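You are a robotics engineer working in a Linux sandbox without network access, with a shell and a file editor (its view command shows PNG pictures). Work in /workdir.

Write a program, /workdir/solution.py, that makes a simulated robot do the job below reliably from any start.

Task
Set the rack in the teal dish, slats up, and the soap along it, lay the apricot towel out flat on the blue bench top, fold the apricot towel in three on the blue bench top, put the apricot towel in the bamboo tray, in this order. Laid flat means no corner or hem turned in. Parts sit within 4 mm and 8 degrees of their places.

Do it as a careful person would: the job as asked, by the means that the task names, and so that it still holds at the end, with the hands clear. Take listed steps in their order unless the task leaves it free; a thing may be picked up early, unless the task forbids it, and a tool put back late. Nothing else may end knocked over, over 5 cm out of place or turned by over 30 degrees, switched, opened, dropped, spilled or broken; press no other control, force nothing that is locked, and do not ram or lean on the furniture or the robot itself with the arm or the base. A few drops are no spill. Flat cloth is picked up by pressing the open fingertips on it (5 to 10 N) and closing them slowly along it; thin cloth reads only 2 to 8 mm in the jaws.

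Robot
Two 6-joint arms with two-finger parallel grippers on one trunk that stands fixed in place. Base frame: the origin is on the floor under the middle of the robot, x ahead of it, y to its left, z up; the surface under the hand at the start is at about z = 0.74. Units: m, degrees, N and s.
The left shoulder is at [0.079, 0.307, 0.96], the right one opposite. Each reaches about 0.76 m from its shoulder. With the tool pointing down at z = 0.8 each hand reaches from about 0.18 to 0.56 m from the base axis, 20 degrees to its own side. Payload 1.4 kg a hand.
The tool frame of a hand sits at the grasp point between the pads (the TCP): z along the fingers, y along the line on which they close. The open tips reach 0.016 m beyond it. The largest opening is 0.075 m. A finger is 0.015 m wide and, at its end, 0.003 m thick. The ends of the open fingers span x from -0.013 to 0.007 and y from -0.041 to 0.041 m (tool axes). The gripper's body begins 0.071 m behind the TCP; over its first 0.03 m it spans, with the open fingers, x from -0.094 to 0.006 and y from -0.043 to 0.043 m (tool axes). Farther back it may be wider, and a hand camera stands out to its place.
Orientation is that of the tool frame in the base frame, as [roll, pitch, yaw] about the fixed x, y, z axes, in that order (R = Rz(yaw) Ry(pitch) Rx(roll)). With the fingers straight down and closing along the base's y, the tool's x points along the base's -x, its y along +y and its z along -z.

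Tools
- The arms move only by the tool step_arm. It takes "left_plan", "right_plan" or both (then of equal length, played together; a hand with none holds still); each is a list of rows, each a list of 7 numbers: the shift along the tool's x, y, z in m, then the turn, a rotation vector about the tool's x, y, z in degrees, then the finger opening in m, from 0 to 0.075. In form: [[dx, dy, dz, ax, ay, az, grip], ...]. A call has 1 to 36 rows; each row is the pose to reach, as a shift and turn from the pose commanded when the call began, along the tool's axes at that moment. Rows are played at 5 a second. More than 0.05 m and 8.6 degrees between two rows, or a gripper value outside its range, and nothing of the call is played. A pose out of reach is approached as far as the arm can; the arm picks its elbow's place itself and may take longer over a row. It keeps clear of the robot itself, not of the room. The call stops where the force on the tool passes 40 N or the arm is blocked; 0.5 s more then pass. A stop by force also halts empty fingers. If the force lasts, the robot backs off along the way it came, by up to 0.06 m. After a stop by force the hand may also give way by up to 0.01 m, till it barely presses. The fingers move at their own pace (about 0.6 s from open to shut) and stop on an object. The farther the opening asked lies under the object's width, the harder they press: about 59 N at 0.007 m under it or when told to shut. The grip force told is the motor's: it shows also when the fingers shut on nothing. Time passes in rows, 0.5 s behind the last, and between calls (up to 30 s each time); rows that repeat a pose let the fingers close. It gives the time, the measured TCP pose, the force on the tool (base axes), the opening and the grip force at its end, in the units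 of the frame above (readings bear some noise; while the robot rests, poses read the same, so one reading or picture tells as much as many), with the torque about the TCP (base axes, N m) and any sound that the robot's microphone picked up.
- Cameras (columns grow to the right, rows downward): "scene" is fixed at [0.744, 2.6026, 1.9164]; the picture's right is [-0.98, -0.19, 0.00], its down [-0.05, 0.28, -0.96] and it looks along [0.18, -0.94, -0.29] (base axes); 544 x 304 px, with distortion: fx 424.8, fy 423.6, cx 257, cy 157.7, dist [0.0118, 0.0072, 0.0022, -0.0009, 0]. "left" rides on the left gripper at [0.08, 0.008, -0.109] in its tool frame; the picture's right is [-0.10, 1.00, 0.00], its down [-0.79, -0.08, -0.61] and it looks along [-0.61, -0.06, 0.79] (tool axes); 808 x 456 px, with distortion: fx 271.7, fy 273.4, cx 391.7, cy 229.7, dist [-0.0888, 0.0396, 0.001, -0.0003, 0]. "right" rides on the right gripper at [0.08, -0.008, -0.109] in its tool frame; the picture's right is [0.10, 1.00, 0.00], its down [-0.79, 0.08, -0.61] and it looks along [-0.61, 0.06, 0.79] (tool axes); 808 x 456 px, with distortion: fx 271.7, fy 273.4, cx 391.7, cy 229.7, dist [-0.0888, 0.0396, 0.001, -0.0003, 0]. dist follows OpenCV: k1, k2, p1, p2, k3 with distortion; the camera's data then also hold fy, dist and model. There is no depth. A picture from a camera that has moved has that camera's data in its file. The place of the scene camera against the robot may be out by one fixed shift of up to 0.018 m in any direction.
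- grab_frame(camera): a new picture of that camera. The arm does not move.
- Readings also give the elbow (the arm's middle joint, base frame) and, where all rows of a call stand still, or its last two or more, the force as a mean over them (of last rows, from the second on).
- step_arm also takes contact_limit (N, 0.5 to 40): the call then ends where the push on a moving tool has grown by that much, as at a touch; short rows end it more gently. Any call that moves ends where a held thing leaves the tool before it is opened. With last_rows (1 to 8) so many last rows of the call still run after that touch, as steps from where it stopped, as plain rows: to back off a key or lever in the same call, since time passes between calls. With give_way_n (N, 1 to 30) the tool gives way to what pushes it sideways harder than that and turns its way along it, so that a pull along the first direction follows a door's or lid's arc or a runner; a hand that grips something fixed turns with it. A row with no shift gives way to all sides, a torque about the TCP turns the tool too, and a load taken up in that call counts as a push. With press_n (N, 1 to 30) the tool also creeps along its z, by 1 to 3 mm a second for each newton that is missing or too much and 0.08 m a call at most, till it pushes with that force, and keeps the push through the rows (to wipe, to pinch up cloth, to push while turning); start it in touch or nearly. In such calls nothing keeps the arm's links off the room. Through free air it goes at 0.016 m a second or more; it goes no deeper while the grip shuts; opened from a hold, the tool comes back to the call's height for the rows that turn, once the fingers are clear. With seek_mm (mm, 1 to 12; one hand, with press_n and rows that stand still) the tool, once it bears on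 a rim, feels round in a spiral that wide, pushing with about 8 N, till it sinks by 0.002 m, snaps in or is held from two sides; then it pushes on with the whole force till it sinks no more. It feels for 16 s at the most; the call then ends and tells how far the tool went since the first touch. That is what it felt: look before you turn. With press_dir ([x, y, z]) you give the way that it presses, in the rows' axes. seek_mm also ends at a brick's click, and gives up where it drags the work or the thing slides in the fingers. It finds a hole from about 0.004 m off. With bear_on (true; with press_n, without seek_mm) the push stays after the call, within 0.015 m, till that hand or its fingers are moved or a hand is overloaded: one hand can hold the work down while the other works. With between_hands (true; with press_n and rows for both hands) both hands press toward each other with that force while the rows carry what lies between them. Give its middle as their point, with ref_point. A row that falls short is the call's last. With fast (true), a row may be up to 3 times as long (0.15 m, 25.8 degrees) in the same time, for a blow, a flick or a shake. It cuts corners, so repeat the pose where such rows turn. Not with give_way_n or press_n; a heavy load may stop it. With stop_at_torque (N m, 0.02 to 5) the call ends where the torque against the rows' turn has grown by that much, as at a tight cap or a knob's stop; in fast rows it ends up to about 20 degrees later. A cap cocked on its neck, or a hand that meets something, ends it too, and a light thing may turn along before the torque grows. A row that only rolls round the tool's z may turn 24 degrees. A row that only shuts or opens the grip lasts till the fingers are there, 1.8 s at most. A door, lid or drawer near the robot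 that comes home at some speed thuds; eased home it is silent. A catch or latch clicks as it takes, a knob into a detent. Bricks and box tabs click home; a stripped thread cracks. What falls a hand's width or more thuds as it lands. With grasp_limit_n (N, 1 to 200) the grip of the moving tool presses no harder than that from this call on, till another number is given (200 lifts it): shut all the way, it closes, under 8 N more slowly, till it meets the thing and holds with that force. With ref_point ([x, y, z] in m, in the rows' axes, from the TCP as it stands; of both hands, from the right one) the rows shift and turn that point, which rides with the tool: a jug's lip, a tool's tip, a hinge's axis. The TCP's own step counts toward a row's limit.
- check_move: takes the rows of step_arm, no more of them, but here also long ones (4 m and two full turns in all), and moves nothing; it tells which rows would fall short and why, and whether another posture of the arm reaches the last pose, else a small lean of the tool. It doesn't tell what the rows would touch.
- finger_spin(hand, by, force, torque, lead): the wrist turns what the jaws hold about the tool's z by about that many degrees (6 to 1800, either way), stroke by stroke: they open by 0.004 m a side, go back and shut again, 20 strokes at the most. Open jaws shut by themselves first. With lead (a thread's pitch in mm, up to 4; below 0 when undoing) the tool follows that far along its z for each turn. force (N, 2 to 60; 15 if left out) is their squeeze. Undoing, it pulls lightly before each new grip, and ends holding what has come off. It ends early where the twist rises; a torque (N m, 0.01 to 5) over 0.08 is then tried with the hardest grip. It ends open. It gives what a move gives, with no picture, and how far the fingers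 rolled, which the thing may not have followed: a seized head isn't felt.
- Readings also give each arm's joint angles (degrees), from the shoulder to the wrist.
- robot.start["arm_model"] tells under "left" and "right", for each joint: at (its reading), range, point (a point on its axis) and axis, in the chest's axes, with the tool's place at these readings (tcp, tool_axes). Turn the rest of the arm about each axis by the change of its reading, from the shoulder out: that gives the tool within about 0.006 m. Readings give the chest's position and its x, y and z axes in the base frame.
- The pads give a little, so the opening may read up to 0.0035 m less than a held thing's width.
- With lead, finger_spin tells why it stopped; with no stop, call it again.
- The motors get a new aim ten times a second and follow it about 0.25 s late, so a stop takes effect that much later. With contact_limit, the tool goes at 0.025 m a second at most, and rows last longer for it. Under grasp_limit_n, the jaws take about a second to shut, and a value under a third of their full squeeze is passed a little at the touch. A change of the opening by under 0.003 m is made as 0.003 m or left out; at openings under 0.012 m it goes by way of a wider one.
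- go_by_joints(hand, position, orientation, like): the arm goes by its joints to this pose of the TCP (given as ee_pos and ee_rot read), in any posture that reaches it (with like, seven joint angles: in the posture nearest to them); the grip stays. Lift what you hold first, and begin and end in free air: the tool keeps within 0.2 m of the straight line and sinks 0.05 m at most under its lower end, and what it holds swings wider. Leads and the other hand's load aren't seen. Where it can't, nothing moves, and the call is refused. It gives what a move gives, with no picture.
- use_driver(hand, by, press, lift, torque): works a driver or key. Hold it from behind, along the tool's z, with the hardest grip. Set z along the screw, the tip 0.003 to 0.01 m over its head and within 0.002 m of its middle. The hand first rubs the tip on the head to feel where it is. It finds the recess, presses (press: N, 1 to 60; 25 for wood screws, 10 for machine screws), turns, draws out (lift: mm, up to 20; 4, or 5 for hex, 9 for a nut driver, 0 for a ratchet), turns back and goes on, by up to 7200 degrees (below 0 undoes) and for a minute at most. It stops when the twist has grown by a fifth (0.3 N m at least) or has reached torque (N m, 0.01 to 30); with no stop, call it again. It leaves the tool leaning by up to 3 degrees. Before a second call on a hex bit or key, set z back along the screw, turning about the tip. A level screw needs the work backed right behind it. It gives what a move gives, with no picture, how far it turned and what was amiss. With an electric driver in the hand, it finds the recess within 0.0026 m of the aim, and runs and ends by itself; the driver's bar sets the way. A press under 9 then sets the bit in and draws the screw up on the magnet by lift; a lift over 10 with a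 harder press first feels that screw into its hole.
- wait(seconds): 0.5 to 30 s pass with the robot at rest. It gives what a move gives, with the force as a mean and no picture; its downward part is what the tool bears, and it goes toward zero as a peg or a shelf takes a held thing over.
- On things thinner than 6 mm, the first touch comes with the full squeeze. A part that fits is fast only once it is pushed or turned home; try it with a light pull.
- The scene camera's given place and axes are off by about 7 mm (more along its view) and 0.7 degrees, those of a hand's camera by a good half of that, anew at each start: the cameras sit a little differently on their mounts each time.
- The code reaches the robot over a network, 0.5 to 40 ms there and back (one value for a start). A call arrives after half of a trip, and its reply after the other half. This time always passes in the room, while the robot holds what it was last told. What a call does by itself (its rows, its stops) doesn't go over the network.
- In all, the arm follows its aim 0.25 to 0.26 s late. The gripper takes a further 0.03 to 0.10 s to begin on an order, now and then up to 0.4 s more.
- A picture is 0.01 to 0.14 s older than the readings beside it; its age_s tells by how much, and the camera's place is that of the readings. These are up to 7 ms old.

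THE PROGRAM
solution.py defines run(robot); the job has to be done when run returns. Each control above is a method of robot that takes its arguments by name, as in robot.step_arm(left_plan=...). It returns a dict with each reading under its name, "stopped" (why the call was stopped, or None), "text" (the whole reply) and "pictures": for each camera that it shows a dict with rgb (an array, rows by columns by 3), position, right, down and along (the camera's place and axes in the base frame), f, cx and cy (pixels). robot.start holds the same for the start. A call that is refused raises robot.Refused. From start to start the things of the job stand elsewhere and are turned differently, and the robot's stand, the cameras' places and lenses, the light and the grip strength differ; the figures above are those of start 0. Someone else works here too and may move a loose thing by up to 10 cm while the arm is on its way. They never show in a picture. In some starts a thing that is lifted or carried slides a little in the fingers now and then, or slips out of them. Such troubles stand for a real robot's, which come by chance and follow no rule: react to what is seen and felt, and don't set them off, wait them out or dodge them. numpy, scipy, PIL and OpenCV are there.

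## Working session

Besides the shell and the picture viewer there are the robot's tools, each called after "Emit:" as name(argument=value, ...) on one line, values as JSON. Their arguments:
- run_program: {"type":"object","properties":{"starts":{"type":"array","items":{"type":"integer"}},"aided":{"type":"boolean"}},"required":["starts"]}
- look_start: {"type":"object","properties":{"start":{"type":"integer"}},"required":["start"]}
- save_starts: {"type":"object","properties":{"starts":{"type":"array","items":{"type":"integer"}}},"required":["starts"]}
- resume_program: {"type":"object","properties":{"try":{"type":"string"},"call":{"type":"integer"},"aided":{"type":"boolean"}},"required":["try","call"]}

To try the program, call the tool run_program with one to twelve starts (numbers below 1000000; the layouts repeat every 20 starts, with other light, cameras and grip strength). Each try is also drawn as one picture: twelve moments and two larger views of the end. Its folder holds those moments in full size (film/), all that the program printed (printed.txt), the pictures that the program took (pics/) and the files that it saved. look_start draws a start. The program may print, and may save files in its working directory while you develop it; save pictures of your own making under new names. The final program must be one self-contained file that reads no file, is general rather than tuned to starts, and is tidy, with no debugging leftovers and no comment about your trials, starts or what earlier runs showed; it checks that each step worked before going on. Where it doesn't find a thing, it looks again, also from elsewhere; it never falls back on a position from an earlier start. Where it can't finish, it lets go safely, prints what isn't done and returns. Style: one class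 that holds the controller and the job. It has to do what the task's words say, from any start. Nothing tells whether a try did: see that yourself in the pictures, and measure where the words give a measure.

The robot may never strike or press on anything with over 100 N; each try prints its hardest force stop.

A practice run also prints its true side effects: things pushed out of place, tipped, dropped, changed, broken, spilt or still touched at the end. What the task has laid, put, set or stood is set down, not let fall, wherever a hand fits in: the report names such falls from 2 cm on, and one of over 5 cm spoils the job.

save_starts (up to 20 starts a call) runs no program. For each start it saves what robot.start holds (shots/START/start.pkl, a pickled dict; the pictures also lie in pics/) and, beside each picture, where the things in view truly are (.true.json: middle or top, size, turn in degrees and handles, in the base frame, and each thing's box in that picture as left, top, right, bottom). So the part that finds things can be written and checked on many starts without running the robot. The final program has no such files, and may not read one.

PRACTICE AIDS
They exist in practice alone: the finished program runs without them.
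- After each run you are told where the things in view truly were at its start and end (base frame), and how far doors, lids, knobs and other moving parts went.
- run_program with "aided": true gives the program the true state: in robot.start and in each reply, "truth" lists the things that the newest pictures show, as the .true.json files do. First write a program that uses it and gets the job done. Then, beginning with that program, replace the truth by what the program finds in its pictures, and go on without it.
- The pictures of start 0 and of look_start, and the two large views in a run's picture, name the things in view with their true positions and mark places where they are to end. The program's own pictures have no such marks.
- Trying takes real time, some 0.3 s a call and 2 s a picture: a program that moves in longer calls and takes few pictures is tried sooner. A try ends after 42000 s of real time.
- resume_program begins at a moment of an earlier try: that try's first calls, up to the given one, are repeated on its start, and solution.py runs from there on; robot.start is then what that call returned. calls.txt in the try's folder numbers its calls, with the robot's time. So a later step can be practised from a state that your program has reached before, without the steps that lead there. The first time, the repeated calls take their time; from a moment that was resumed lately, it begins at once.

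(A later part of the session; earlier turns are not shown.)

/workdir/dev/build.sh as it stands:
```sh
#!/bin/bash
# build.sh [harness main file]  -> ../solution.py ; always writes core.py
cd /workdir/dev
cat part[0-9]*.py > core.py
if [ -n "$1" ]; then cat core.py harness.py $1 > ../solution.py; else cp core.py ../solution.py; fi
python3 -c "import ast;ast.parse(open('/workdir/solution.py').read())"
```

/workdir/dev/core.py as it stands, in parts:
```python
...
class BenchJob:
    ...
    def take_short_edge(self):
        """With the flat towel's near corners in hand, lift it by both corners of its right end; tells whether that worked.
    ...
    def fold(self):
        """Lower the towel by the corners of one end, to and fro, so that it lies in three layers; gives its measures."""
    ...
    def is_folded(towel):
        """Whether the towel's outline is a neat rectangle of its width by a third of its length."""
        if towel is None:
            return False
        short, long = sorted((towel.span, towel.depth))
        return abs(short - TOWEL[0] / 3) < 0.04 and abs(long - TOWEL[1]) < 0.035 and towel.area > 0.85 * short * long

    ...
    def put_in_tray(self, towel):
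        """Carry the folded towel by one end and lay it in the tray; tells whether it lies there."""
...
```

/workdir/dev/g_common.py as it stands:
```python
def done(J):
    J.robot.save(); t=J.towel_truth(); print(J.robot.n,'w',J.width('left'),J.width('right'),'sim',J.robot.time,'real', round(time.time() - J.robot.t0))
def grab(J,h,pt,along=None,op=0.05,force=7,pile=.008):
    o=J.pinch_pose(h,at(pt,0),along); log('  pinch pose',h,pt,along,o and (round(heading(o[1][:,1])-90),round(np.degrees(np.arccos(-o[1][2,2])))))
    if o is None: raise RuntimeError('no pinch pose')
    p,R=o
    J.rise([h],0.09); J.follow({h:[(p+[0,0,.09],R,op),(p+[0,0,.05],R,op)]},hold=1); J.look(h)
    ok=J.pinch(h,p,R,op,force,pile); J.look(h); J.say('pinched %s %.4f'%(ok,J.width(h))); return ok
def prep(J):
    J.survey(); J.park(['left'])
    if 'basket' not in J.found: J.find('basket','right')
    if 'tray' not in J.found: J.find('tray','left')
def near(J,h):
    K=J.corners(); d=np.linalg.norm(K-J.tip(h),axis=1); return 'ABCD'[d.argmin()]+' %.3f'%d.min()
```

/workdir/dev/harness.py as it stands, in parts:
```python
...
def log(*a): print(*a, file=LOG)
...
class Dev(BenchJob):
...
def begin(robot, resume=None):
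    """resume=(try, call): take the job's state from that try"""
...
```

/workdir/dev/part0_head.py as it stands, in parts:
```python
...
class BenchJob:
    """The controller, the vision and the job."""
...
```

```bash
cd /workdir/dev; cat > /tmp/m.py <<'E'
def run(robot):
    J = begin(robot,('021_start147',160))
    for k in ('FOLD','ROLL','END','LIMIT'): J.__dict__.pop(k,None)
    J.SNAP=dict(lifted=['left'],down=['left'],stack=['left'],stroke=['left'])
    Dev.is_folded=lambda s,t:(log('  ## is_folded',BenchJob.is_folded(t)),True)[1]
    try:
        towel=J.take_short_edge() and J.fold()
        print(bool(towel), towel and J.put_in_tray(towel))
    except Exception: print(traceback.format_exc()[-600:])
    done(J)
E
cat g_common.py /tmp/m.py > m.py; ./build.sh m.py; cat part5_clothsight.py part3_parts.py
```

```text
    # ------------------------------------------------------------------ seeing the towel on the bench

    def views_of(self, points, back=0.08, height=0.17, tilt=32.0):
        """For each hand a picture of the bench around a point, from behind it, so that the fingers hide little."""
        self.rise(list(points), min(height, 0.1))
        ways = {}
        for hand, point in points.items():
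            out = (point - SHOULDER[hand]) * [1, 1, 0]
            tip = at(SHOULDER[hand] + unit(out) * min(np.linalg.norm(out) - back, 0.755), height)
            ways[hand] = [(*self.air_pose(hand, tip, tilt), OPEN)]
        self.follow(ways, hold=1)
        return [self.look(hand) for hand in points]

    def chart(self, views, height=0.003):
        """The bench from above in cells of CELL: where cloth and bare bench show, and the cloth's outlines, largest first."""
        origin = self.thing("bench")[0][:2] - np.array(SIZE["bench"][:2]) / 2
        shape = (np.array(SIZE["bench"][:2]) / CELL).astype(int)
        points = np.c_[origin + np.indices(shape).reshape(2, -1).T * CELL, np.full(shape.prod(), TOP + height)]
        plain = (np.min([self.distance(name, points) for name in STANDING], 0) > 0.015).reshape(shape)
        beside_basket = (self.distance("basket", points) < 0.02).reshape(shape)
        votes, orange, pale = np.zeros(shape), np.zeros(shape, bool), np.zeros(shape, bool)
        for view in views:
            pixels = self.project(view, points).reshape(*shape, 2)
            r, g, b = np.moveaxis(self.sample(view.relative, pixels), 2, 0)
            inside = ((pixels > 2) & (pixels < np.array(view.dark.shape[::-1]) - 3)).all(2)
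            towel, bright = (inside & (self.sample(view.mask[name].astype(np.float32), pixels) > 0.5)
                             for name in ("towel", "wood or towel"))
            warm = inside & plain & (r > 1.62 * b) & (r > 1.08 * g) & (g > 1.15 * b) & (r > 0.55)
            bare = inside & (r < 1.62 * b) & (b > 0.3) & (b > 0.8 * g) & ~towel
            votes += ((towel | warm) * 1.0 - bare) / np.linalg.norm(points - view.place, axis=1).reshape(shape) ** 3
            orange |= towel | (bright & plain)
            pale |= inside & (r > 1.12 * b) & (b > 0.6)
        cloth = cv2.morphologyEx((votes > 0).astype(np.uint8), cv2.MORPH_OPEN, np.ones((2, 2), np.uint8))
        stripe = pale & (cv2.morphologyEx(cloth, cv2.MORPH_CLOSE, cv2.getStructuringElement(cv2.MORPH_ELLIPSE, (21, 21))) > 0)
        count, labels = cv2.connectedComponents(cloth | stripe)
        share = np.bincount(labels[orange], minlength=count) / np.bincount(labels.ravel())
        cloth = ((share > 0.15)[labels] & (labels > 0)).astype(np.uint8)
        contours = sorted(cv2.findContours(cloth, cv2.RETR_EXTERNAL, cv2.CHAIN_APPROX_NONE)[0], key=cv2.contourArea, reverse=True)
        return SimpleNamespace(origin=origin, cloth=cloth, bare=((votes < 0) | beside_basket) & (cloth == 0),
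                               outlines=[origin + c[:, 0, ::-1] * CELL for c in contours if cv2.contourArea(c) * CELL ** 2 > 0.0012])

    @staticmethod
    def cells(chart, layer, points):
        """A layer of a chart at points; False off the chart."""
        index = np.round((np.atleast_2d(points)[:, :2] - chart.origin) / CELL).astype(int)
        inside = ((index >= 0) & (index < layer.shape)).all(1)
        return inside & (layer[tuple(np.where(inside, index.T, 0))] > 0)

    def corners_in(self, chart, bare=0.75):
        """Square corners of the cloth with that share of bare bench round them: (place, heading into the cloth, shorter leg)."""
        found = []
        for outline in chart.outlines:
            ring = np.vstack([outline, outline[:1]])
            marks = np.r_[0, np.cumsum(np.linalg.norm(np.diff(ring, axis=0), axis=1))]
            line = np.stack([np.interp(np.arange(0, marks[-1], CELL), marks, ring[:, k]) for k in range(2)], 1)
            ahead, behind = np.roll(line, -12, 0) - line, np.roll(line, 12, 0) - line
            sharp = (ahead * behind).sum(1) / (np.linalg.norm(ahead, axis=1) * np.linalg.norm(behind, axis=1) + 1e-9)
            for i in np.flatnonzero((sharp > -0.45) & (sharp >= np.max([np.roll(sharp, k) for k in range(-8, 9)], 0))):
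                legs = []
                for sense in (1, -1):
                    run = line[(i + sense * np.arange(3, 50)) % len(line)]
                    middle = run[:17].mean(0)
                    way = np.linalg.svd(run[:17] - middle)[2][0]
                    way = way * np.sign(way @ (middle - line[i]))
                    astray = np.abs((run - middle) @ [way[1], -way[0]]) > 0.0022 + 0.00007 * np.arange(len(run))
                    legs.append((middle, way, (3 + np.argmax(np.r_[astray, True])) * CELL))
                (p, u, m), (q, v, n) = legs
                if abs(u @ v) > 0.3 or min(m, n) < 0.038:
                    continue
                corner = p + u * np.linalg.solve(np.c_[u, -v], q - p)[0]
                steps = np.arange(0.0, 0.036, 0.005)[:, None]
                outside = np.vstack([corner + steps * u - 0.008 * v, corner + steps * v - 0.008 * u])
                filled = self.cells(chart, chart.cloth, corner + (steps + 0.006) * (u + v) / 1.4).all()
                if filled and self.cells(chart, chart.bare, outside).mean() > bare and np.linalg.norm(corner - line[i]) < 0.007:
                    found.append((at(corner, 0.0), heading(u + v), min(m, n)))
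        return found

    def edge_near(self, chart, point, outward):
        """Where the cloth ends against the bare bench, on the line through a point; None if that doesn't show."""
        steps, ends = np.arange(-0.06, 0.06, CELL), []
        for aside in np.arange(-0.04, 0.041, 0.005):
            line = point + aside * np.cross([0, 0, 1], outward) + steps[:, None] * outward
            cloth = np.flatnonzero(self.cells(chart, chart.cloth, line))
            if len(cloth) > 3 and self.cells(chart, chart.bare, line)[cloth[-1]:cloth[-1] + 5].any():
                ends.append(steps[cloth[-1]] + CELL / 2)
        return point + np.median(ends) * outward if len(ends) > 3 else None

    @staticmethod
    def measure(chart):
        """The largest piece of cloth in a chart: its span from left to right and its depth, and how true its corners are."""
        if not chart.outlines:
            return None
        outline = chart.outlines[0].astype(np.float32)
        ahead, across, _ = rot(2, wrap(cv2.minAreaRect(outline)[2], 90)).T
        local = outline @ np.array([ahead, across])[:, :2].T
        corners = {(i, j): at(outline[(local @ [i, j]).argmax()], 0.0) for i in (-1, 1) for j in (-1, 1)}
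        low, high = np.percentile(local, [8, 92], axis=0)
        return SimpleNamespace(chart=chart, ahead=ahead, across=across, corners=corners, area=cv2.contourArea(outline),
                               middle=at(np.array([ahead, across]).T @ (low + high) / 2, 0.0),
                               depth=high[0] - low[0], span=high[1] - low[1], extent=np.ptp(local, axis=0),
                               diagonal=min(np.linalg.norm(corners[1, j] - corners[-1, -j]) for j in (-1, 1)))

    def inspect(self, middle, depth, height=0.003):
        """Measure the towel round a point with both hands' cameras: from behind, and from right over its far edge.

        A far corner that is curled under stands up, and from behind it looks as if it lay flat.
        """
        views = self.views_of({hand: middle + [-0.07, 0.16 * SIDE[hand], 0.0] for hand in HANDS}, 0.14, 0.3, 22)
        self.note("inspect0", self.measure(self.chart(views, height)))
        views += self.views_of({hand: middle + [depth / 2, 0.17 * SIDE[hand], 0.0] for hand in HANDS}, -0.05, 0.17, 50)
        towel = self.measure(self.chart(views, height))
        self.note("inspect", towel)
        return towel

    # ------------------------------------------------------------------ finding things

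    def survey(self):
        """Look over the bench from several postures, so that both arms are modelled."""
        for x, y, z, yaw in ((0.32, 0.22, 0.99, -10), (0.42, 0.27, 0.97, -75), (0.36, 0.16, 0.92, 20)):
            self.follow({hand: [(np.array([x, 0.04 + y * SIDE[hand], z]), facing(yaw * SIDE[hand]), OPEN)]
                         for hand in HANDS}, hold=1)
            for hand in HANDS:
                self.look(hand)

    def park(self, hands):
        """Take hands up and out of the way."""
        hands = [hand for hand in hands if np.linalg.norm(self.pose(hand)[0] - self.rest_pose(hand)[0]) > 0.03]
        if hands:
            self.rise(hands, 0.12)
            self.follow({hand: [(*self.rest_pose(hand), None)] for hand in hands})

    def lookouts(self, first):
        """Pictures of the bench from one place after another, beginning with the given hand."""
        for x, y, z, yaw, tilt in ((0.33, 0.13, 0.95, -10, 0), (0.42, 0.3, 0.98, -60, 10), (0.3, 0.3, 0.99, 15, 5),
                                   (0.5, 0.1, 0.98, -25, 25), (0.26, 0.05, 0.93, -30, 0), (0.55, 0.35, 0.98, 10, 25)):
            for hand in (first, OTHER[first]):
                self.park([OTHER[hand]])
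                self.rise([hand], 0.12)
                self.move(hand, np.array([x, y * SIDE[hand], z]), facing(yaw * SIDE[hand], tilt), hold=1)
                yield self.look(hand)

    def find(self, name, hand):
        """Look from place to place until a thing that stands on the bench is seen."""
        if not any(name in view.seen for view in self.lookouts(hand)):
            raise RuntimeError(f"the {name} is not to be seen")

    # ------------------------------------------------------------------ rack and soap

    def place_of(self, name):
        """Where a part belongs."""
        place, axes = self.thing("dish")
        return at(place + axes @ self.rack_offset * (0.7 if name == "soap" else 0.0), SEAT[name]), axes

    @staticmethod
    def grasp_pose(pose, flip, tilt, above=0.0):
        """TCP pose for taking a part by its long sides."""
        axes = facing(heading(pose[1][:, 0]) + flip, tilt)
        return pose[0] + [0, 0, GRASP_HEIGHT + above] - axes @ TIP, axes

    def plan_carry(self, source, target, hands=HANDS):
        """The hand, the flips at both ends and the tilt that best reach both poses, or None."""
        options = []
        for hand in hands:
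            for tilt in (0, 8, -8, 16, 24, 32):
                ends = [max((min(self.slack(hand, *self.grasp_pose(pose, flip, tilt, above)) for above in (0.0, 0.06)), flip)
                            for flip in (0, 180)) for pose in (source, target)]
                room = min(ends[0][0], ends[1][0])
                if room > 3:
                    options.append((min(room, 18) - 0.3 * abs(tilt), hand, ends[0][1], ends[1][1], tilt))
        return max(options)[1:] if options else None

    def distance(self, name, points):
        """How far points lie outside a thing, seen from above."""
        place, axes = self.thing(name)
        beyond = np.abs((points - place) @ axes)[..., :2] - np.array(SIZE[name][:2]) / 2
        return np.linalg.norm(np.maximum(beyond, 0), axis=-1) + np.minimum(beyond.max(-1), 0)

    def room_for_part(self, spot, source):
        """Whether a part that comes from source can be set down at a spot."""
        return self.distance("bench", spot) < -0.06 and all(
            self.distance(name, spot) > 0.07 or np.linalg.norm(self.thing(name)[0] - source) < 0.01 for name in self.on_bench)

    def halfway(self, source, target):
        """A free spot on the bench from which a part can be carried on, where no single carry does it."""
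        near = self.thing("bench")[0][0] - SIZE["bench"][0] / 2
        spots = [(at((x, y), 0.0), rot(2, yaw)) for x in np.arange(near + 0.07, 0.62, 0.03)
                 for y in self.thing("bench")[0][1] + np.arange(-0.2, 0.16, 0.03) for yaw in (0, 45, 90, 135)]
        for spot in sorted(spots, key=lambda spot: np.linalg.norm(spot[0] - [0.4, 0.0, TOP])):
            if self.room_for_part(spot[0], source[0]) and self.plan_carry(source, spot) and self.plan_carry(spot, target):
                return spot
        raise RuntimeError("a part is out of reach")

    def part_seen(self, view, name):
        """A part's pose in the picture: on the bench, or in or on the dish."""
        if name in view.seen:
            return self.thing(name)
        beside = view.mask["bench"] | view.mask["dish"] | (view.mask["wood"] & (name == "soap"))
        match = self.track(view, name, self.place_of(name), [12, 12, 4, 8, 8, 8], beside, margin=24)
        if match is None or match.agreeing < 0.75 * len(match.rays):
            match = self.search(view, name, SEAT[name], beside) or match
        if match is None or match.doubt[:2].max() > 2.5:
            return None
        return match.pose

    def pick(self, name, source, target):
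        """Take a part up. Returns (hand, the part's pose in the tool frame), or None with empty hands."""
        opening = SIZE[name][1] + 0.016
        for _ in range(6):
            plan = self.plan_carry(source, target) or self.plan_carry(source, self.halfway(source, target))
            hand, flip, _, tilt = plan
            hover = self.grasp_pose(source, flip, tilt, 0.035)
            self.park([OTHER[hand]])
            if np.linalg.norm(self.pose(hand)[0] - hover[0]) > 0.02 or np.linalg.norm(turn_of(hover[1] @ self.pose(hand)[1].T)) > 12:
                self.rise([hand], 0.08)
                self.move(hand, hover[0] + [0, 0, 0.04], hover[1], opening)
            self.move(hand, *hover, opening, pace=0.025, hold=1)
            seen = self.part_seen(self.look(hand), name)
            if seen is None:
                return None
            twist = wrap(heading(seen[1][:, 0]) - heading(source[1][:, 0]), 180)
            near = np.linalg.norm(seen[0] - source[0]) < 0.008 and abs(twist) < 8
            source = seen[0], rot(2, heading(source[1][:, 0]) + twist)
            if near:
                break
        else:
            return None
        grasp = self.grasp_pose(source, flip, tilt)
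        self.settle(hand, *self.grasp_pose(source, flip, tilt, 0.016), 0.002, 3)
        if not self.move(hand, *grasp, pace=0.006, contact_limit=8):
            self.settle(hand, *grasp, 0.0008, 4)
        if abs(self.pose(hand)[0][2] - grasp[0][2]) < 0.003:
            self.set_grip([hand], 0.0, 6, grasp_limit_n=25)
            place, axes = self.pose(hand)
            inside = axes.T @ (source[0] + [0, 0, 0.012] - place) * [1, 0, 1] - axes.T @ [0, 0, 0.012]
            if self.holds(hand, name):
                self.on_bench.discard(name)
                self.move(hand, place + [0, 0, TOP + CARRY_HEIGHT - source[0][2]], axes)
                return hand, (inside, grasp[1].T @ source[1])
        self.set_grip([hand], OPEN, 3)
        self.rise([hand], 0.08)
        return None

    def holds(self, hand, name):
        return -0.007 < self.width(hand) - SIZE[name][1] < 0.006

    def held_pose(self, view, name, held):
        """A held part's pose in the tool frame, corrected by the picture."""
        place, axes = view.tool
        beside = view.mask["bench"] | view.mask["dish"] | (view.mask["wood"] & (name == "soap"))
        match = self.track(view, name, (place + axes @ held[0], axes @ held[1]), [10, 2, 3, 1.5, 6, 2], beside, margin=30)
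        return held if match is None else (axes.T @ (match.pose[0] - place), axes.T @ match.pose[1])

    def carry_pose(self, hand, held, target, above):
        """TCP pose that has the held part level, that high over the target."""
        poses = []
        for flip in (0, 180):
            axes = target[1] @ rot(2, flip) @ held[1].T
            poses.append((target[0] + [0, 0, above] - axes @ held[0], axes))
        return max(poses, key=lambda pose: self.slack(hand, *pose))

    def put(self, hand, name, held, spot=None):
        """Carry the held part to its place, or to a spot on the bench, and set it down."""
        clear, low = (0.018 if name == "rack" else 0.01), 0.0015
        above, trims = clear, 0
        for attempt in range(14):
            target = spot or self.place_of(name)
            far = np.linalg.norm((self.tip(hand) - target[0])[:2]) > 0.018
            if far:
                above = clear
            goal = self.carry_pose(hand, held, target, TOP + CARRY_HEIGHT - target[0][2] if far else above)
            if self.slack(hand, *goal) < 0 and not spot:
                spot = self.halfway_in_hand(hand, held)
                continue
            if far:
                self.rise([hand], CARRY_HEIGHT + GRASP_HEIGHT)
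                self.move(hand, *goal, pace=0.025, hold=1)
            else:
                self.settle(hand, *goal, *((0.0015, 2) if above == clear else (0.0008, 4)))
            if not self.holds(hand, name):
                break
            view = self.look(hand)
            held = self.held_pose(view, name, held)
            if not spot and "dish" not in view.seen:
                self.rise([hand], 0.09 + 0.005 * attempt)
                self.look(hand)
                above = clear
                continue
            target = spot or self.place_of(name)
            off = self.carry_pose(hand, held, target, above)[0] - self.pose(hand)[0]
            if far or np.linalg.norm(off) > (0.004 if above == clear else 0.006):
                above = clear
            elif above == clear:
                self.settle(hand, *self.carry_pose(hand, held, target, clear - 0.003), 0.001, 4)
                self.settle(hand, *self.carry_pose(hand, held, target, 0.005), 0.0012, 2)
                if self.pose(hand)[0][2] < self.carry_pose(hand, held, target, 0.009)[0][2]:
                    above = low
            elif np.hypot(*off[:2]) < 0.0012 + 0.0003 * trims:
                break
            else:
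                trims += 1
        else:
            self.move(hand, self.pose(hand)[0] - [0, 0, self.tip(hand)[2] - TOP - GRASP_HEIGHT], contact_limit=4)
        self.set_grip([hand], SIZE[name][1] + 0.01, 3)
        place = self.pose(hand)[0]
        self.follow({hand: [(place + [0, 0, 0.02], None, None), (place + [0, 0, 0.045], None, OPEN)]}, pace=0.012, hold=2)

    def halfway_in_hand(self, hand, held):
        """A free spot on the bench that the hand reaches with the part as it holds it."""
        place, axes = self.pose(hand)
        spots = [(at(place + rot(2, a)[:, 0] * r, 0.0), rot(2, heading((axes @ held[1])[:, 0])))
                 for r in (0.0, 0.04, 0.08, 0.12, 0.16) for a in range(0, 360, 30)]
        for spot in spots:
            if self.room_for_part(spot[0], place) and self.slack(hand, *self.carry_pose(hand, held, spot, 0.02)) > 3:
                return spot
        raise RuntimeError("no free spot for a part")

    def seat(self, name):
        """Bring a part to its place and check it there; again if it isn't well within the limits."""
        source, hand = (self.thing(name) if name in self.found else None), "right" if name == "rack" else "left"
        for attempt in range(8):
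            if "dish" not in self.found:
                self.find("dish", hand)
            if source is None:
                source = next(filter(None, (self.part_seen(view, name) for view in self.lookouts(hand))), None)
            if source is None:
                raise RuntimeError(f"the {name} is not to be seen")
            taken = self.pick(name, source, self.place_of(name))
            if taken:
                hand, held = taken
                direct = self.slack(hand, *self.carry_pose(hand, held, self.place_of(name), 0.02)) > 0
                self.put(hand, name, held, None if direct else self.halfway(source, self.place_of(name)))
            view = self.look(hand)
            source = self.part_seen(view, name) if taken else None
            if source is None or "dish" not in view.seen:
                continue
            place, axes = self.place_of(name)
            off = source[0] - place
            twist = wrap(heading(source[1][:, 0]) - heading(axes[:, 0]), 180)
            level = abs(off[2]) < 0.004 and source[1][2, 2] > np.cos(np.radians(5))
            if level and np.hypot(*off[:2]) < 0.0022 + 0.0003 * attempt and abs(twist) < 4.5:
                if name == "rack":
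                    self.rack_offset = axes.T @ off * [1, 1, 0]
                return
        raise RuntimeError(f"the {name} would not sit in its place")
```

Emit:
resume_program(try="021_start147", call=160, aided=true)

```text
start 147: the program ran to its end; ended at 412 s after 54 calls; force stops 0; side effects: none; picture: runs/026_start147/film.png
truly, at the start (base frame, m): teal soap dish middle [0.423, -0.034, 0.748], turned -88.0 degrees; slatted soap rack middle [0.422, -0.153, 0.751], turned 151.0 degrees; lavender guest soap middle [0.438, 0.134, 0.752], turned 132.0 degrees; apricot towel middle [0.521, -0.329, 0.76], its own corners [[0.439, -0.226, 0.769], [0.42, -0.405, 0.747], [0.593, -0.435, 0.782], [0.622, -0.247, 0.747]], 31% lying open; blue bench top top [0.678, 0.12, 0.74], turned -90.0 degrees; guest tray top [0.542, 0.451, 0.745], turned -90.0 degrees; towel basket middle [0.523, -0.33, 0.757], turned -96.0 degrees
truly, at the end (base frame, m): teal soap dish middle [0.423, -0.034, 0.748], turned -88.0 degrees; slatted soap rack middle [0.422, -0.153, 0.751], turned 151.0 degrees; lavender guest soap middle [0.384, 0.117, 0.752], turned 82.0 degrees; apricot towel middle [0.55, 0.432, 0.762], its own corners [[0.685, 0.339, 0.769], [0.433, 0.401, 0.748], [0.505, 0.525, 0.751], [0.623, 0.491, 0.756]], 32% lying open; blue bench top top [0.678, 0.12, 0.74], turned -90.0 degrees; guest tray top [0.542, 0.451, 0.745], turned -90.0 degrees; towel basket middle [0.522, -0.333, 0.757], turned -96.0 degrees; bamboo tray middle [0.542, 0.451, 0.75], turned -90.0 degrees
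True True
214 w 0.0746 0.0746 sim 411.5 real 1004
```

```bash
cd /workdir/dev; grep -E '##' ../runs/026_start147/log.txt | cut -c1-330; ls ../runs/026_start147/*.pkl; cat sh.py
```

```text
  ## askew 161 LD28 RA37 [[469, 57, 317], [490, 35, 126], [722, 409, 129], [686, 398, 294]] 0.19
  ## trailed 164 RA39 [[551, -6, 51], [434, 121, 28], [729, 438, 13], [814, 333, 10]] 0.77
  ## corners [([0.641, -0.073], 32, 0.042, 'A123'), ([0.762, -0.063], 145, 0.046, 'A225'), ([0.459, 0.115], 0, 0.044, 'B38')]
  ## again [([0.441, 0.131], 5, 0.06, 'B30')]
  ## short edge 174 LB49 RA39 [[549, -7, 49], [455, 124, 51], [716, 430, 21], [804, 330, 10]] 0.72
  ## lifting 175 LB47 RA31 [[634, 21, 283], [453, 151, 335], [577, 331, 6], [663, 228, 10]] 0.35
  ## long curtain 176 LB45 RA30 [[633, -91, 477], [604, 135, 454], [663, 105, 79], [665, 8, 117]] 0.1
  ## stroke 177 LB45 RA32 [[655, -91, 471], [631, 133, 445], [699, 106, 73], [686, 16, 111]] box [[631, 133], [655, -91], [655, -91], [704, 125]] top 484 0.1
  ## stroke 179 LB48 RA30 [[531, -82, 306], [500, 146, 323], [635, 150, 6], [628, 49, 8]] box [[500, 146], [531, -82], [683, 3], [635, 150]] top 322 0.22
  ## stroke 181 LB47 RA34 [[644, -96, 152], [605, 123, 172], [635, 152, 6], [629, 50, 7]] box [[508, 129], [644, -96], [686, -1], [653, 146]] top 175 0.24
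  ## stroke 183 LB50 RA32 [[550, -94, 53], [518, 125, 84], [634, 152, 3], [629, 50, 7]] box [[507, 129], [550, -94], [683, 1], [640, 155]] top 83 0.21
  ## inspect0 189 mid [0.587 0.058] yaw 18 span 0.199 depth 0.185 ext [0.21  0.214] area 0.0285 diag 0.228 flat False TRUE 0.24 top 72 diag 262 155 [[513, -81, 3], [504, 141, 27], [634, 152, 3], [629, 50, 7]] 
  ## inspect 192 mid [0.6   0.049] yaw 1 span 0.216 depth 0.172 ext [0.185 0.244] area 0.0296 diag 0.223 flat False TRUE 0.24 top 72 diag 262 155 [[513, -81, 3], [504, 141, 27], [634, 152, 3], [629, 50, 7]] 
  ## is_folded False
  ## stack 201 0.0066 LC34 [[504, -63, 3], [522, 162, 5], [635, 154, 12], [633, 57, 7]] 0.23
  ## lifted 203 LC33 [[569, -45, 30], [544, 83, 238], [632, 50, 272], [669, 70, 18]] 0.14
  ## over tray 205 LC22 [[709, 330, 81], [605, 416, 296], [679, 473, 297], [675, 487, 42]] 0.14
  ## down 206 LB49 [[690, 346, 30], [437, 410, 8], [510, 532, 11], [628, 498, 16]] box [[432, 396], [690, 346], [640, 492], [452, 494]] top 58 0.3
  ## inspect 214 mid [0.597 0.443] yaw 1 span 0.167 depth 0.202 ext [0.211 0.18 ] area 0.0291 diag 0.197 flat False TRUE 0.32 top 55 diag 259 210 [[690, 346, 29], [438, 408, 8], [510, 532, 11], [628, 498, 16]] 
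  ## is_folded False
../runs/026_start147/p166_left.pkl
../runs/026_start147/p168_left.pkl
../runs/026_start147/p178_stroke.pkl
../runs/026_start147/p180_stroke.pkl
../runs/026_start147/p182_stroke.pkl
../runs/026_start147/p184_stroke.pkl
../runs/026_start147/p188_left.pkl
../runs/026_start147/p189_right.pkl
../runs/026_start147/p191_left.pkl
../runs/026_start147/p192_right.pkl
../runs/026_start147/p194_left.pkl
../runs/026_start147/p197_left.pkl
../runs/026_start147/p202_stack.pkl
../runs/026_start147/p204_lifted.pkl
../runs/026_start147/p207_down.pkl
../runs/026_start147/p212_left.pkl
../runs/026_start147/p214_left.pkl
import sys,glob,pickle,os
from PIL import Image,ImageDraw
# sh.py cols width run:idx,idx ...   (idx: python index into the run's pictures, or pNN)
cols=int(sys.argv[1]); w=int(sys.argv[2]); fs=[]
for a in sys.argv[3:]:
    r,ix=a.split(':')
    for d in sorted(glob.glob(f'/workdir/runs/{r}'),key=lambda d:int(d.split('start')[-1])):
        P=sorted(glob.glob(d+'/p*.pkl'))
        for i in ix.split(','):
            if '~' in i: lo,hi=i.split('~'); fs+=[p for p in P if int(lo)<=int(os.path.basename(p)[1:4])<=int(hi or 999)]
            elif i[0]=='p': fs+=glob.glob(f'{d}/p{int(i[1:]):03d}_*.pkl')
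            else: fs.append(P[int(i)])
h=w*456//808
im=Image.new('RGB',(w*cols,h*((len(fs)+cols-1)//cols)))
for i,f in enumerate(fs):
    a=Image.fromarray(pickle.load(open(f,'rb'))['pic']['rgb']).resize((w,h),Image.LANCZOS).rotate(180)
    ImageDraw.Draw(a).text((3,3),f.split('start')[-1][:-4],fill=(255,255,0)); im.paste(a,(w*(i%cols),h*(i//cols)))
im.save('/tmp/z.png')
```

View /workdir/runs/026_start147/film.png

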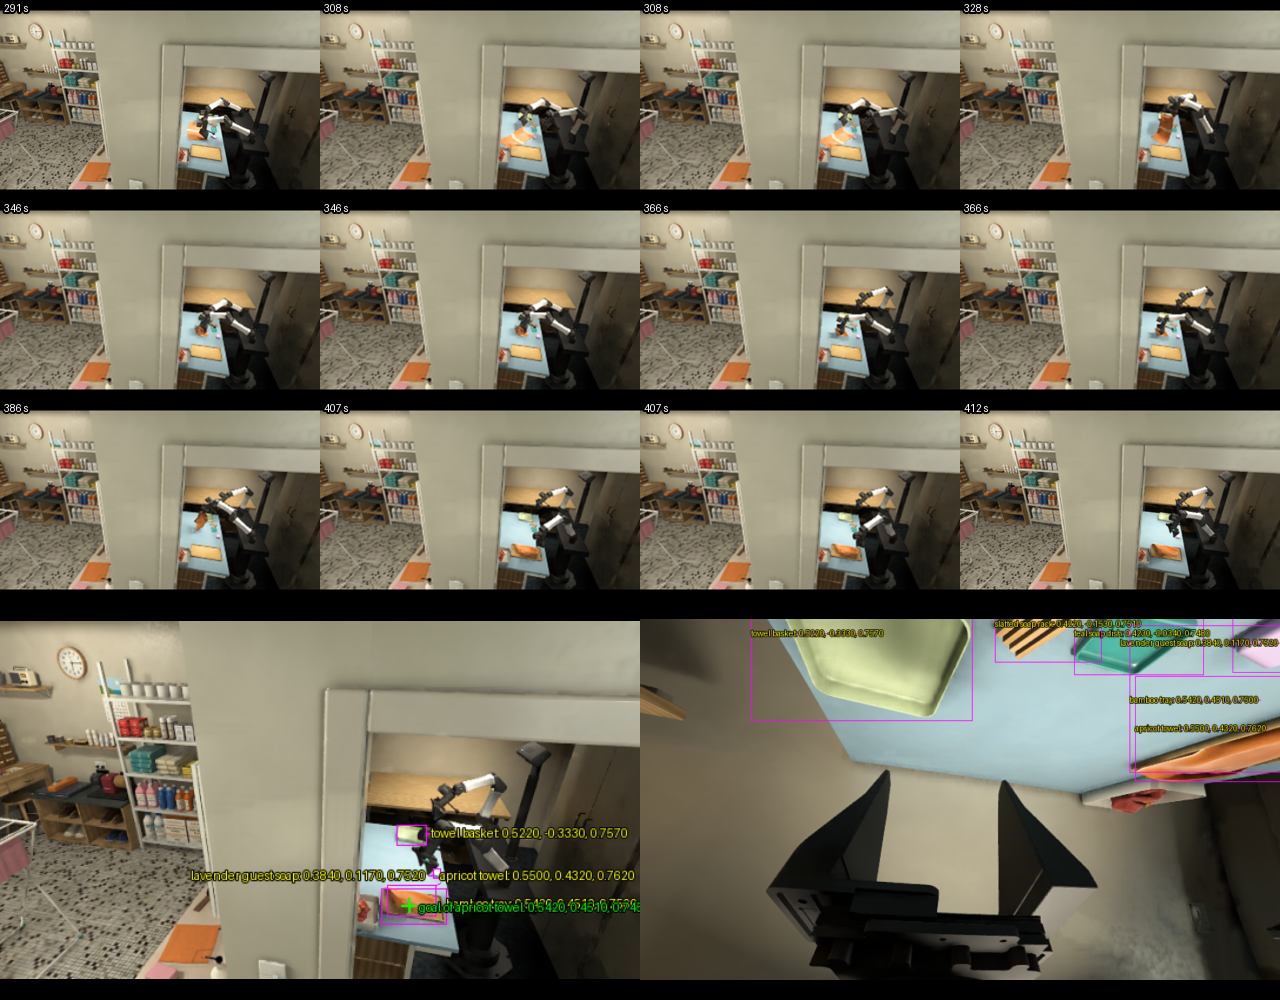

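```bash
cd /workdir/dev; python3 sh.py 3 520 '026_start147:160~207'; awk '$1>=140 && $1<=163 || /##/' ../runs/021_start147/log.txt | grep -n '' | tail -60 | cut -c1-260 | tail -42
```

```text
28:  ## flap 128 LD31 [[528, -55, 3], [685, -177, 3], [570, 148, 5], [702, 291, 71]] 0.46
29:  ## corners [([0.532, -0.046], 16, 0.074, 'A9'), ([0.685, -0.173], 80, 0.054, 'B4'), ([0.745, -0.133], 161, 0.062, 'B73')]
30:  ## again []
31:  ## again [([0.534, -0.046], 13, 0.056, 'A9')]
32:140 247.2 play_rows<sweep<turn_line<find_second_corner 18 L[0.625 0.095 0.39 ] w0.0033 F[1.8, -0.5, -0.6] R[ 0.597 -0.042  0.074] w0.0050 F[1.9, 0.8, -1.7] 
33:  ## steep 140 LD33 RA35 [[571, -67, 75], [714, -64, 3], [586, 179, 193], [608, 122, 380]] 0.2
34:  ## round 140 {'left': 'flat', 'right': 'flat'} LD33 RA35 [[571, -67, 75], [714, -64, 3], [586, 179, 193], [608, 122, 380]] 0.2
35:141 250.8 play_rows<sweep<turn_line<lay_down 15 L[0.633 0.219 0.35 ] w0.0033 F[-5.2, -0.9, -2.7] R[ 0.628 -0.163  0.34 ] w0.0050 F[2.9, 2.1, 1.0] 
36:  ## curtain 141 LD27 RA33 [[598, -177, 332], [631, -187, 108], [649, 252, 128], [611, 236, 346]] 0.19
37:142 254.0 play_rows<sweep<lay_down<spread_out 13 L[0.808 0.224 0.306] w0.0033 F[0.2, -1.7, 1.2] R[ 0.808 -0.166  0.319] w0.0050 F[-1.6, 1.5, 0.3] 
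38:143 259.5 play_rows<sweep<lay_down<spread_out 25 L[0.534 0.222 0.012] w0.0033 F[1.4, -1.5, 1.5] R[ 0.537 -0.16   0.012] w0.0050 F[3.3, 3.1, 0.1] 
39:  ## laid 143 LD32 RA34 [[509, -176, 25], [765, -192, 3], [764, 258, 3], [521, 240, 36]] 0.95
40:144 261.1 set_grip<let_go<lay_down<spread_out 3 L[0.53  0.227 0.008] w0.0495 F[0.9, -1.3, 1.2] R[ 0.533 -0.169  0.008] w0.0498 F[-0.9, -0.1, 0.3] 
41:145 263.4 play_rows<sweep<let_go<lay_down 9 L[0.498 0.278 0.102] w0.0495 F[3.4, -0.9, 1.0] R[ 0.498 -0.221  0.096] w0.0498 F[-1.5, -0.6, -2.2] 
42:  ## round 145 {'left': None, 'right': None} [[507, -191, 4], [765, -192, 3], [764, 257, 3], [506, 250, 4]] 1.0
43:146 265.4 play_rows<views_of<inspect 7 L[0.422 0.222 0.302] w0.0746 F[4.3, 0.3, 2.7] R[ 0.428 -0.176  0.306] w0.0746 F[-1.2, -1.1, -2.8] 
44:147 look left ['dish', 'rack', 'soap', 'tray']
45:148 look right ['dish', 'rack', 'soap']
46:  ## inspect 148 mid [0.646 0.04 ] yaw 0 span 0.433 depth 0.272 ext [0.282 0.446] area 0.1130 diag 0.505 flat True TRUE 1.0 top 10 diag 516 512 [[507, -192, 4], [765, -193, 3], [764, 256, 3], [506, 249, 4]] 
47:149 268.2 play_rows<hover<take_corner 9 L[0.512 0.244 0.058] w0.0746 F[0.9, 0.2, 1.0] 
48:150 look left ['soap', 'tray']
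49:  ## again [([0.506, 0.252], -43, 0.076, 'D4')]
50:151 269.8 play_rows<move<pinch 4 L[0.53  0.231 0.009] w0.0495 F[-6.2, 1.9, 0.7] 
51:152 271.9 press<pinch<take_corner<take_near_corner 8 L[ 0.532  0.23  -0.003] w0.0495 F[-1.0, 0.5, 4.1] 
52:153 279.6 press<pinch<take_corner<take_near_corner 7 L[ 0.531  0.228 -0.004] w0.0053 F[1.2, -0.9, 9.7] 
53:154 280.8 play_rows<move<pinch 3 L[0.532 0.227 0.007] w0.0053 F[1.6, 0.4, -0.6] 
54:155 283.1 play_rows<hover<take_corner 9 R[ 0.516 -0.181  0.057] w0.0746 F[-0.8, 0.4, 0.8] 
55:156 look right ['dish', 'rack']
56:  ## again [([0.502, -0.168], 50, 0.058, 'A8')]
57:157 284.7 play_rows<move<pinch 4 R[ 0.521 -0.148  0.011] w0.0498 F[-2.7, -0.9, 0.3] 
58:158 286.8 press<pinch<take_corner<take_near_corner 8 R[ 0.525 -0.145  0.001] w0.0498 F[1.3, -1.0, 6.1] 
59:159 290.5 press<pinch<take_corner<take_near_corner 7 R[ 0.526 -0.144  0.001] w0.0040 F[0.7, 0.6, 9.2] 
60:160 291.7 play_rows<move<pinch 3 R[ 0.522 -0.145  0.007] w0.0040 F[-2.2, 0.0, -1.1] 
61:161 296.4 play_rows<sweep<turn_line<take_short_edge 19 L[0.757 0.415 0.319] w0.0050 F[-3.7, -1.8, -0.8] R[0.52  0.141 0.328] w0.0036 F[4.6, 4.3, 1.4] 
62:  ## askew 161 LD29 RA34 [[519, 109, 317], [520, 115, 120], [782, 449, 133], [747, 425, 293]] 0.17
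63:162 301.5 play_rows<sweep<take_short_edge<towel_job 23 L[0.768 0.251 0.104] w0.0050 F[-3.9, 0.6, 0.1] R[ 0.644 -0.094  0.064] w0.0036 F[-2.9, 0.2, -0.3] 
64:163 303.0 set_grip<let_go<take_short_edge<towel_job 3 L[0.77  0.251 0.106] w0.0505 F[-6.2, 0.9, -0.6] 
65:  ## trailed 164 RA38 [[626, -130, 66], [481, 12, 5], [773, 348, 8], [745, 274, 8]] 0.68
66:  ## corners [([0.88, 0.274], -172, 0.05, 'C129'), ([0.777, 0.358], -97, 0.05, 'C14'), ([0.484, 0.017], 13, 0.1, 'B9')]
67:  ## again [([0.486, 0.019], 12, 0.1, 'B10')]
68:  ## again [([0.484, 0.02], 11, 0.1, 'B10')]
69:  ## round 183 {'left': None, 'right': 'flat'} RA40 [[621, -139, 60], [463, 8, 5], [766, 338, 8], [738, 264, 8]] 0.7
```

View /tmp/z.png

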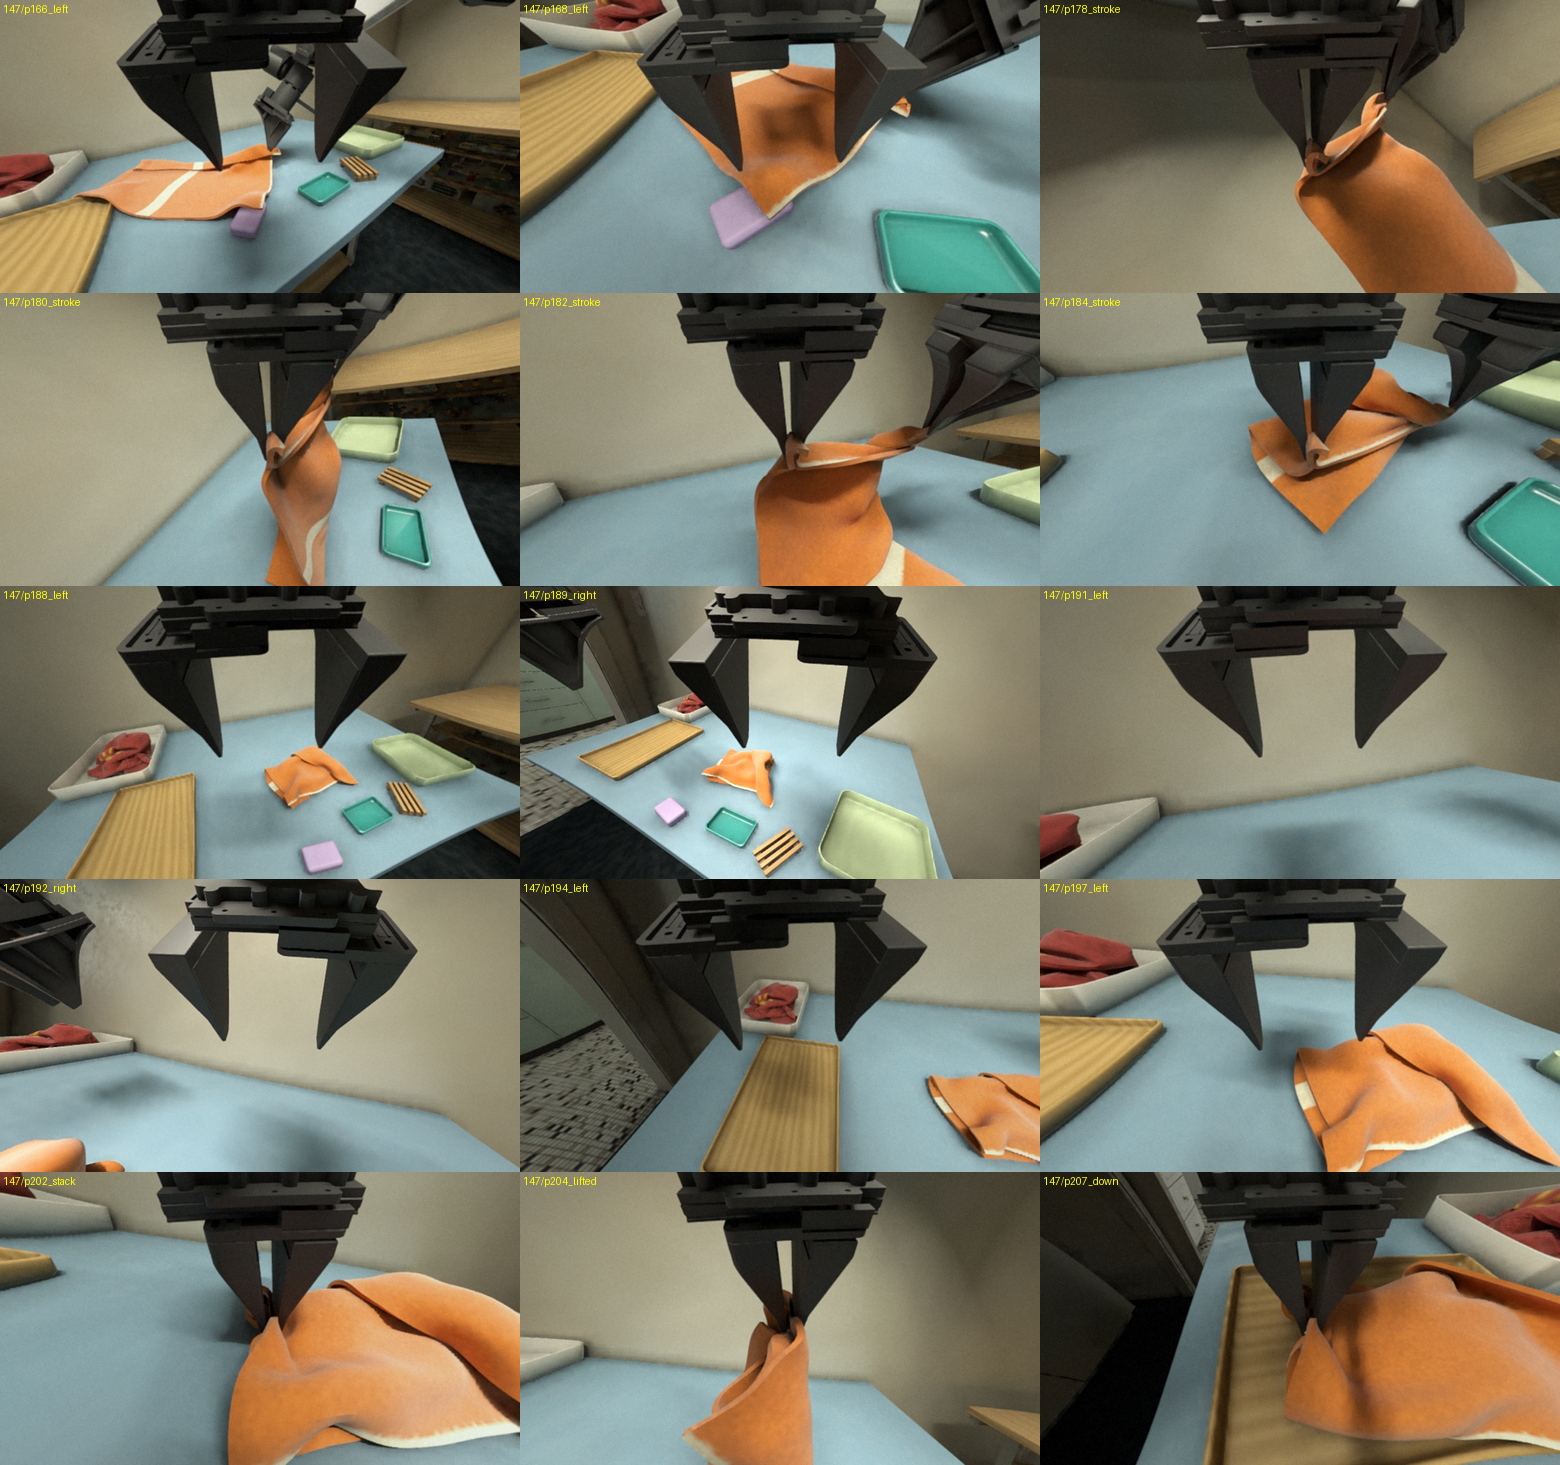

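```bash
cd /workdir/dev; ls -la old old21 | head -60; ls ../runs | sed 's/_start.*//' | uniq -c | tr '\n' ' '; grep -ln 'def fold' old/* old21/* *.py *.txt; PYTHONPATH=$PYTHONPATH:. python3 /tmp/t3.py | cut -c1-200
```

```text
old:
total 124
drwxr-xr-x 2 agent agent  4096 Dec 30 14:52 .
drwxr-xr-x 5 agent agent  4096 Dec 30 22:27 ..
-rw-r--r-- 1 agent agent  6526 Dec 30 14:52 part0_head.py
-rw-r--r-- 1 agent agent  8576 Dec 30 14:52 part1_motion.py
-rw-r--r-- 1 agent agent 22077 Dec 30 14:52 part2_vision.py
-rw-r--r-- 1 agent agent 12568 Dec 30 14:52 part3_parts.py
-rw-r--r-- 1 agent agent 12601 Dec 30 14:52 part4_cloth.py
-rw-r--r-- 1 agent agent  6840 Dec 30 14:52 part5_clothsight.py
-rw-r--r-- 1 agent agent 12533 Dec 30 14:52 part6_spread.py
-rw-r--r-- 1 agent agent  7280 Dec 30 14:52 part7_fold.py
-rw-r--r-- 1 agent agent   703 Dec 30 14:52 part8_job.py
-rw-r--r-- 1 agent agent    43 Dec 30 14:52 part9_tail.py

old21:
total 124
drwxr-xr-x 2 agent agent  4096 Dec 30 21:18 .
drwxr-xr-x 5 agent agent  4096 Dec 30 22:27 ..
-rw-r--r-- 1 agent agent  6538 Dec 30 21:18 part0_head.py
-rw-r--r-- 1 agent agent  8792 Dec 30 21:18 part1_motion.py
-rw-r--r-- 1 agent agent 22367 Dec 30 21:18 part2_vision.py
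-rw-r--r-- 1 agent agent 12568 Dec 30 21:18 part3_parts.py
-rw-r--r-- 1 agent agent 12673 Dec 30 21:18 part4_cloth.py
-rw-r--r-- 1 agent agent  7418 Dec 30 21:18 part5_clothsight.py
-rw-r--r-- 1 agent agent 15070 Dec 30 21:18 part6_spread.py
-rw-r--r-- 1 agent agent  7276 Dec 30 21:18 part7_fold.py
-rw-r--r-- 1 agent agent   730 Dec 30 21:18 part8_job.py
-rw-r--r-- 1 agent agent    43 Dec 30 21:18 part9_tail.py
      1 002       1 003       4 004       1 005       3 006       2 007       3 008       4 009       4 010       1 011       1 012       6 013       8 014       6 015       1 016       1 017       1 018      10 019      12 020      12 021       3 022       4 023       1 024       1 025       1 026 old/part7_fold.py
old21/part7_fold.py
core.py
part7_fold.py
['teal soap dish', 'slatted soap rack', 'lavender guest soap', 'apricot towel', 'blue bench top', 'guest tray', 'towel basket', 'bamboo tray']
[(np.float64(0.64), True), (np.float64(0.65), True), (np.float64(0.66), True), (np.float64(0.67), False), (np.float64(0.68), False), (np.float64(0.69), False), (np.float64(0.7), False), (np.float64(0.
0 site [0.46 0.03] di[384, -89, 101] tr[472, 482, -92] ba[419, -380, -92] be[628, 70, -90] N ['-78/39', '-68/29', '-42/21', '-39/14'] F True
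1 site [0.44 0.07] di[316, -18, 171] tr[0, 0, 0] ba[468, -281, -85] be[578, 170, -90] N ['-47/24', '-44/18', '-41/11', '-37/6'] F True
2 site [0.44 0.03] di[275, -86, -85] tr[0, 0, 0] ba[330, -382, -83] be[528, 70, -90] N ['-49/32', '-47/24', '-44/18', '-41/11'] F True
3 site [0.44 0.03] di[348, -39, 94] tr[423, 463, -94] ba[432, -345, -98] be[578, 120, -90] N ['-72/32', '-47/24', '-44/18', '-41/11'] F True
4 site [ 0.44 -0.02] di[328, -144, 9] tr[419, 403, -95] ba[365, -432, -92] be[578, 20, -90] N ['-67/42', '-50/32', '-47/26', '-44/21'] F True
5 site [0.59 0.09] di[446, 18, -78] tr[528, 512, -97] ba[575, -253, -105] be[678, 170, -90] N ['-', '-', '-45/39', '-42/32'] F False
6 site [0.56 0.03] di[337, -116, 12] tr[435, 388, -89] ba[513, -343, -52] be[578, 20, -90] N ['-', '-', '-36/39', '-33/32'] F False
7 site [0.495 0.03 ] di[423, -34, -88] tr[542, 451, -90] ba[523, -330, -96] be[678, 120, -90] N ['-', '-80/39', '-78/32', '-37/21'] F False
8 site [ 0.48 -0.06] di[404, -127, -80] tr[530, 359, -86] ba[507, -445, -87] be[678, 20, -90] N ['-', '-', '-69/42', '-44/32'] F True
9 site [ 0.44 -0.06] di[348, -137, -114] tr[474, 360, -98] ba[422, -434, -103] be[628, 20, -90] N ['-', '-74/42', '-57/32', '-47/26'] F True
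10 site [0.47 0.04] di[379, -26, -168] tr[0, 0, 0] ba[416, -331, -85] be[628, 120, -90] N ['-16/39', '-81/32', '-41/21', '-38/14'] F True
11 site [0.525 0.09 ] di[431, 84, 41] tr[0, 0, 0] ba[483, -250, -95] be[678, 220, -90] N ['-40/36', '-22/29', '-34/24', '-30/21'] F False
12 site [0.44 0.03] di[344, -23, -26] tr[0, 0, 0] ba[380, -333, -97] be[578, 120, -90] N ['-27/32', '-47/24', '-44/18', '-41/11'] F True
13 site [0.535 0.06 ] di[446, 17, -115] tr[0, 0, 0] ba[519, -284, -95] be[678, 170, -90] N ['-26/42', '-8/39', '-73/36', '-32/24'] F False
14 site [0.44 0.07] di[280, -88, 174] tr[0, 0, 0] ba[417, -284, -84] be[528, 70, -90] N ['-47/24', '-44/18', '-41/11', '-37/6'] F True
15 site [0.54 0.03] di[446, -112, -163] tr[0, 0, 0] ba[481, -440, -90] be[678, 20, -90] N ['-', '-40/42', '-37/36', '-34/29'] F False
16 site [0.52 0.03] di[425, 71, -166] tr[515, 531, -93] ba[0, 0, 0] be[678, 170, -90] N ['-', '-41/39', '-31/32', '-13/26'] F False
17 site [0.44 0.05] di[353, -65, -102] tr[0, 0, 0] ba[536, -303, -93] be[628, 120, -90] N ['-78/29', '-45/21', '-42/14', '-39/8'] F True
18 site [0.44 0.03] di[359, -96, -111] tr[0, 0, 0] ba[547, -361, -77] be[628, 20, -90] N ['-79/36', '-47/24', '-44/18', '-41/11'] F True
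19 site [0.52 0.06] di[436, 48, -112] tr[535, 554, -86] ba[482, -293, -83] be[678, 170, -90] N ['-35/39', '-24/32', '-6/29', '-33/24'] F False
```

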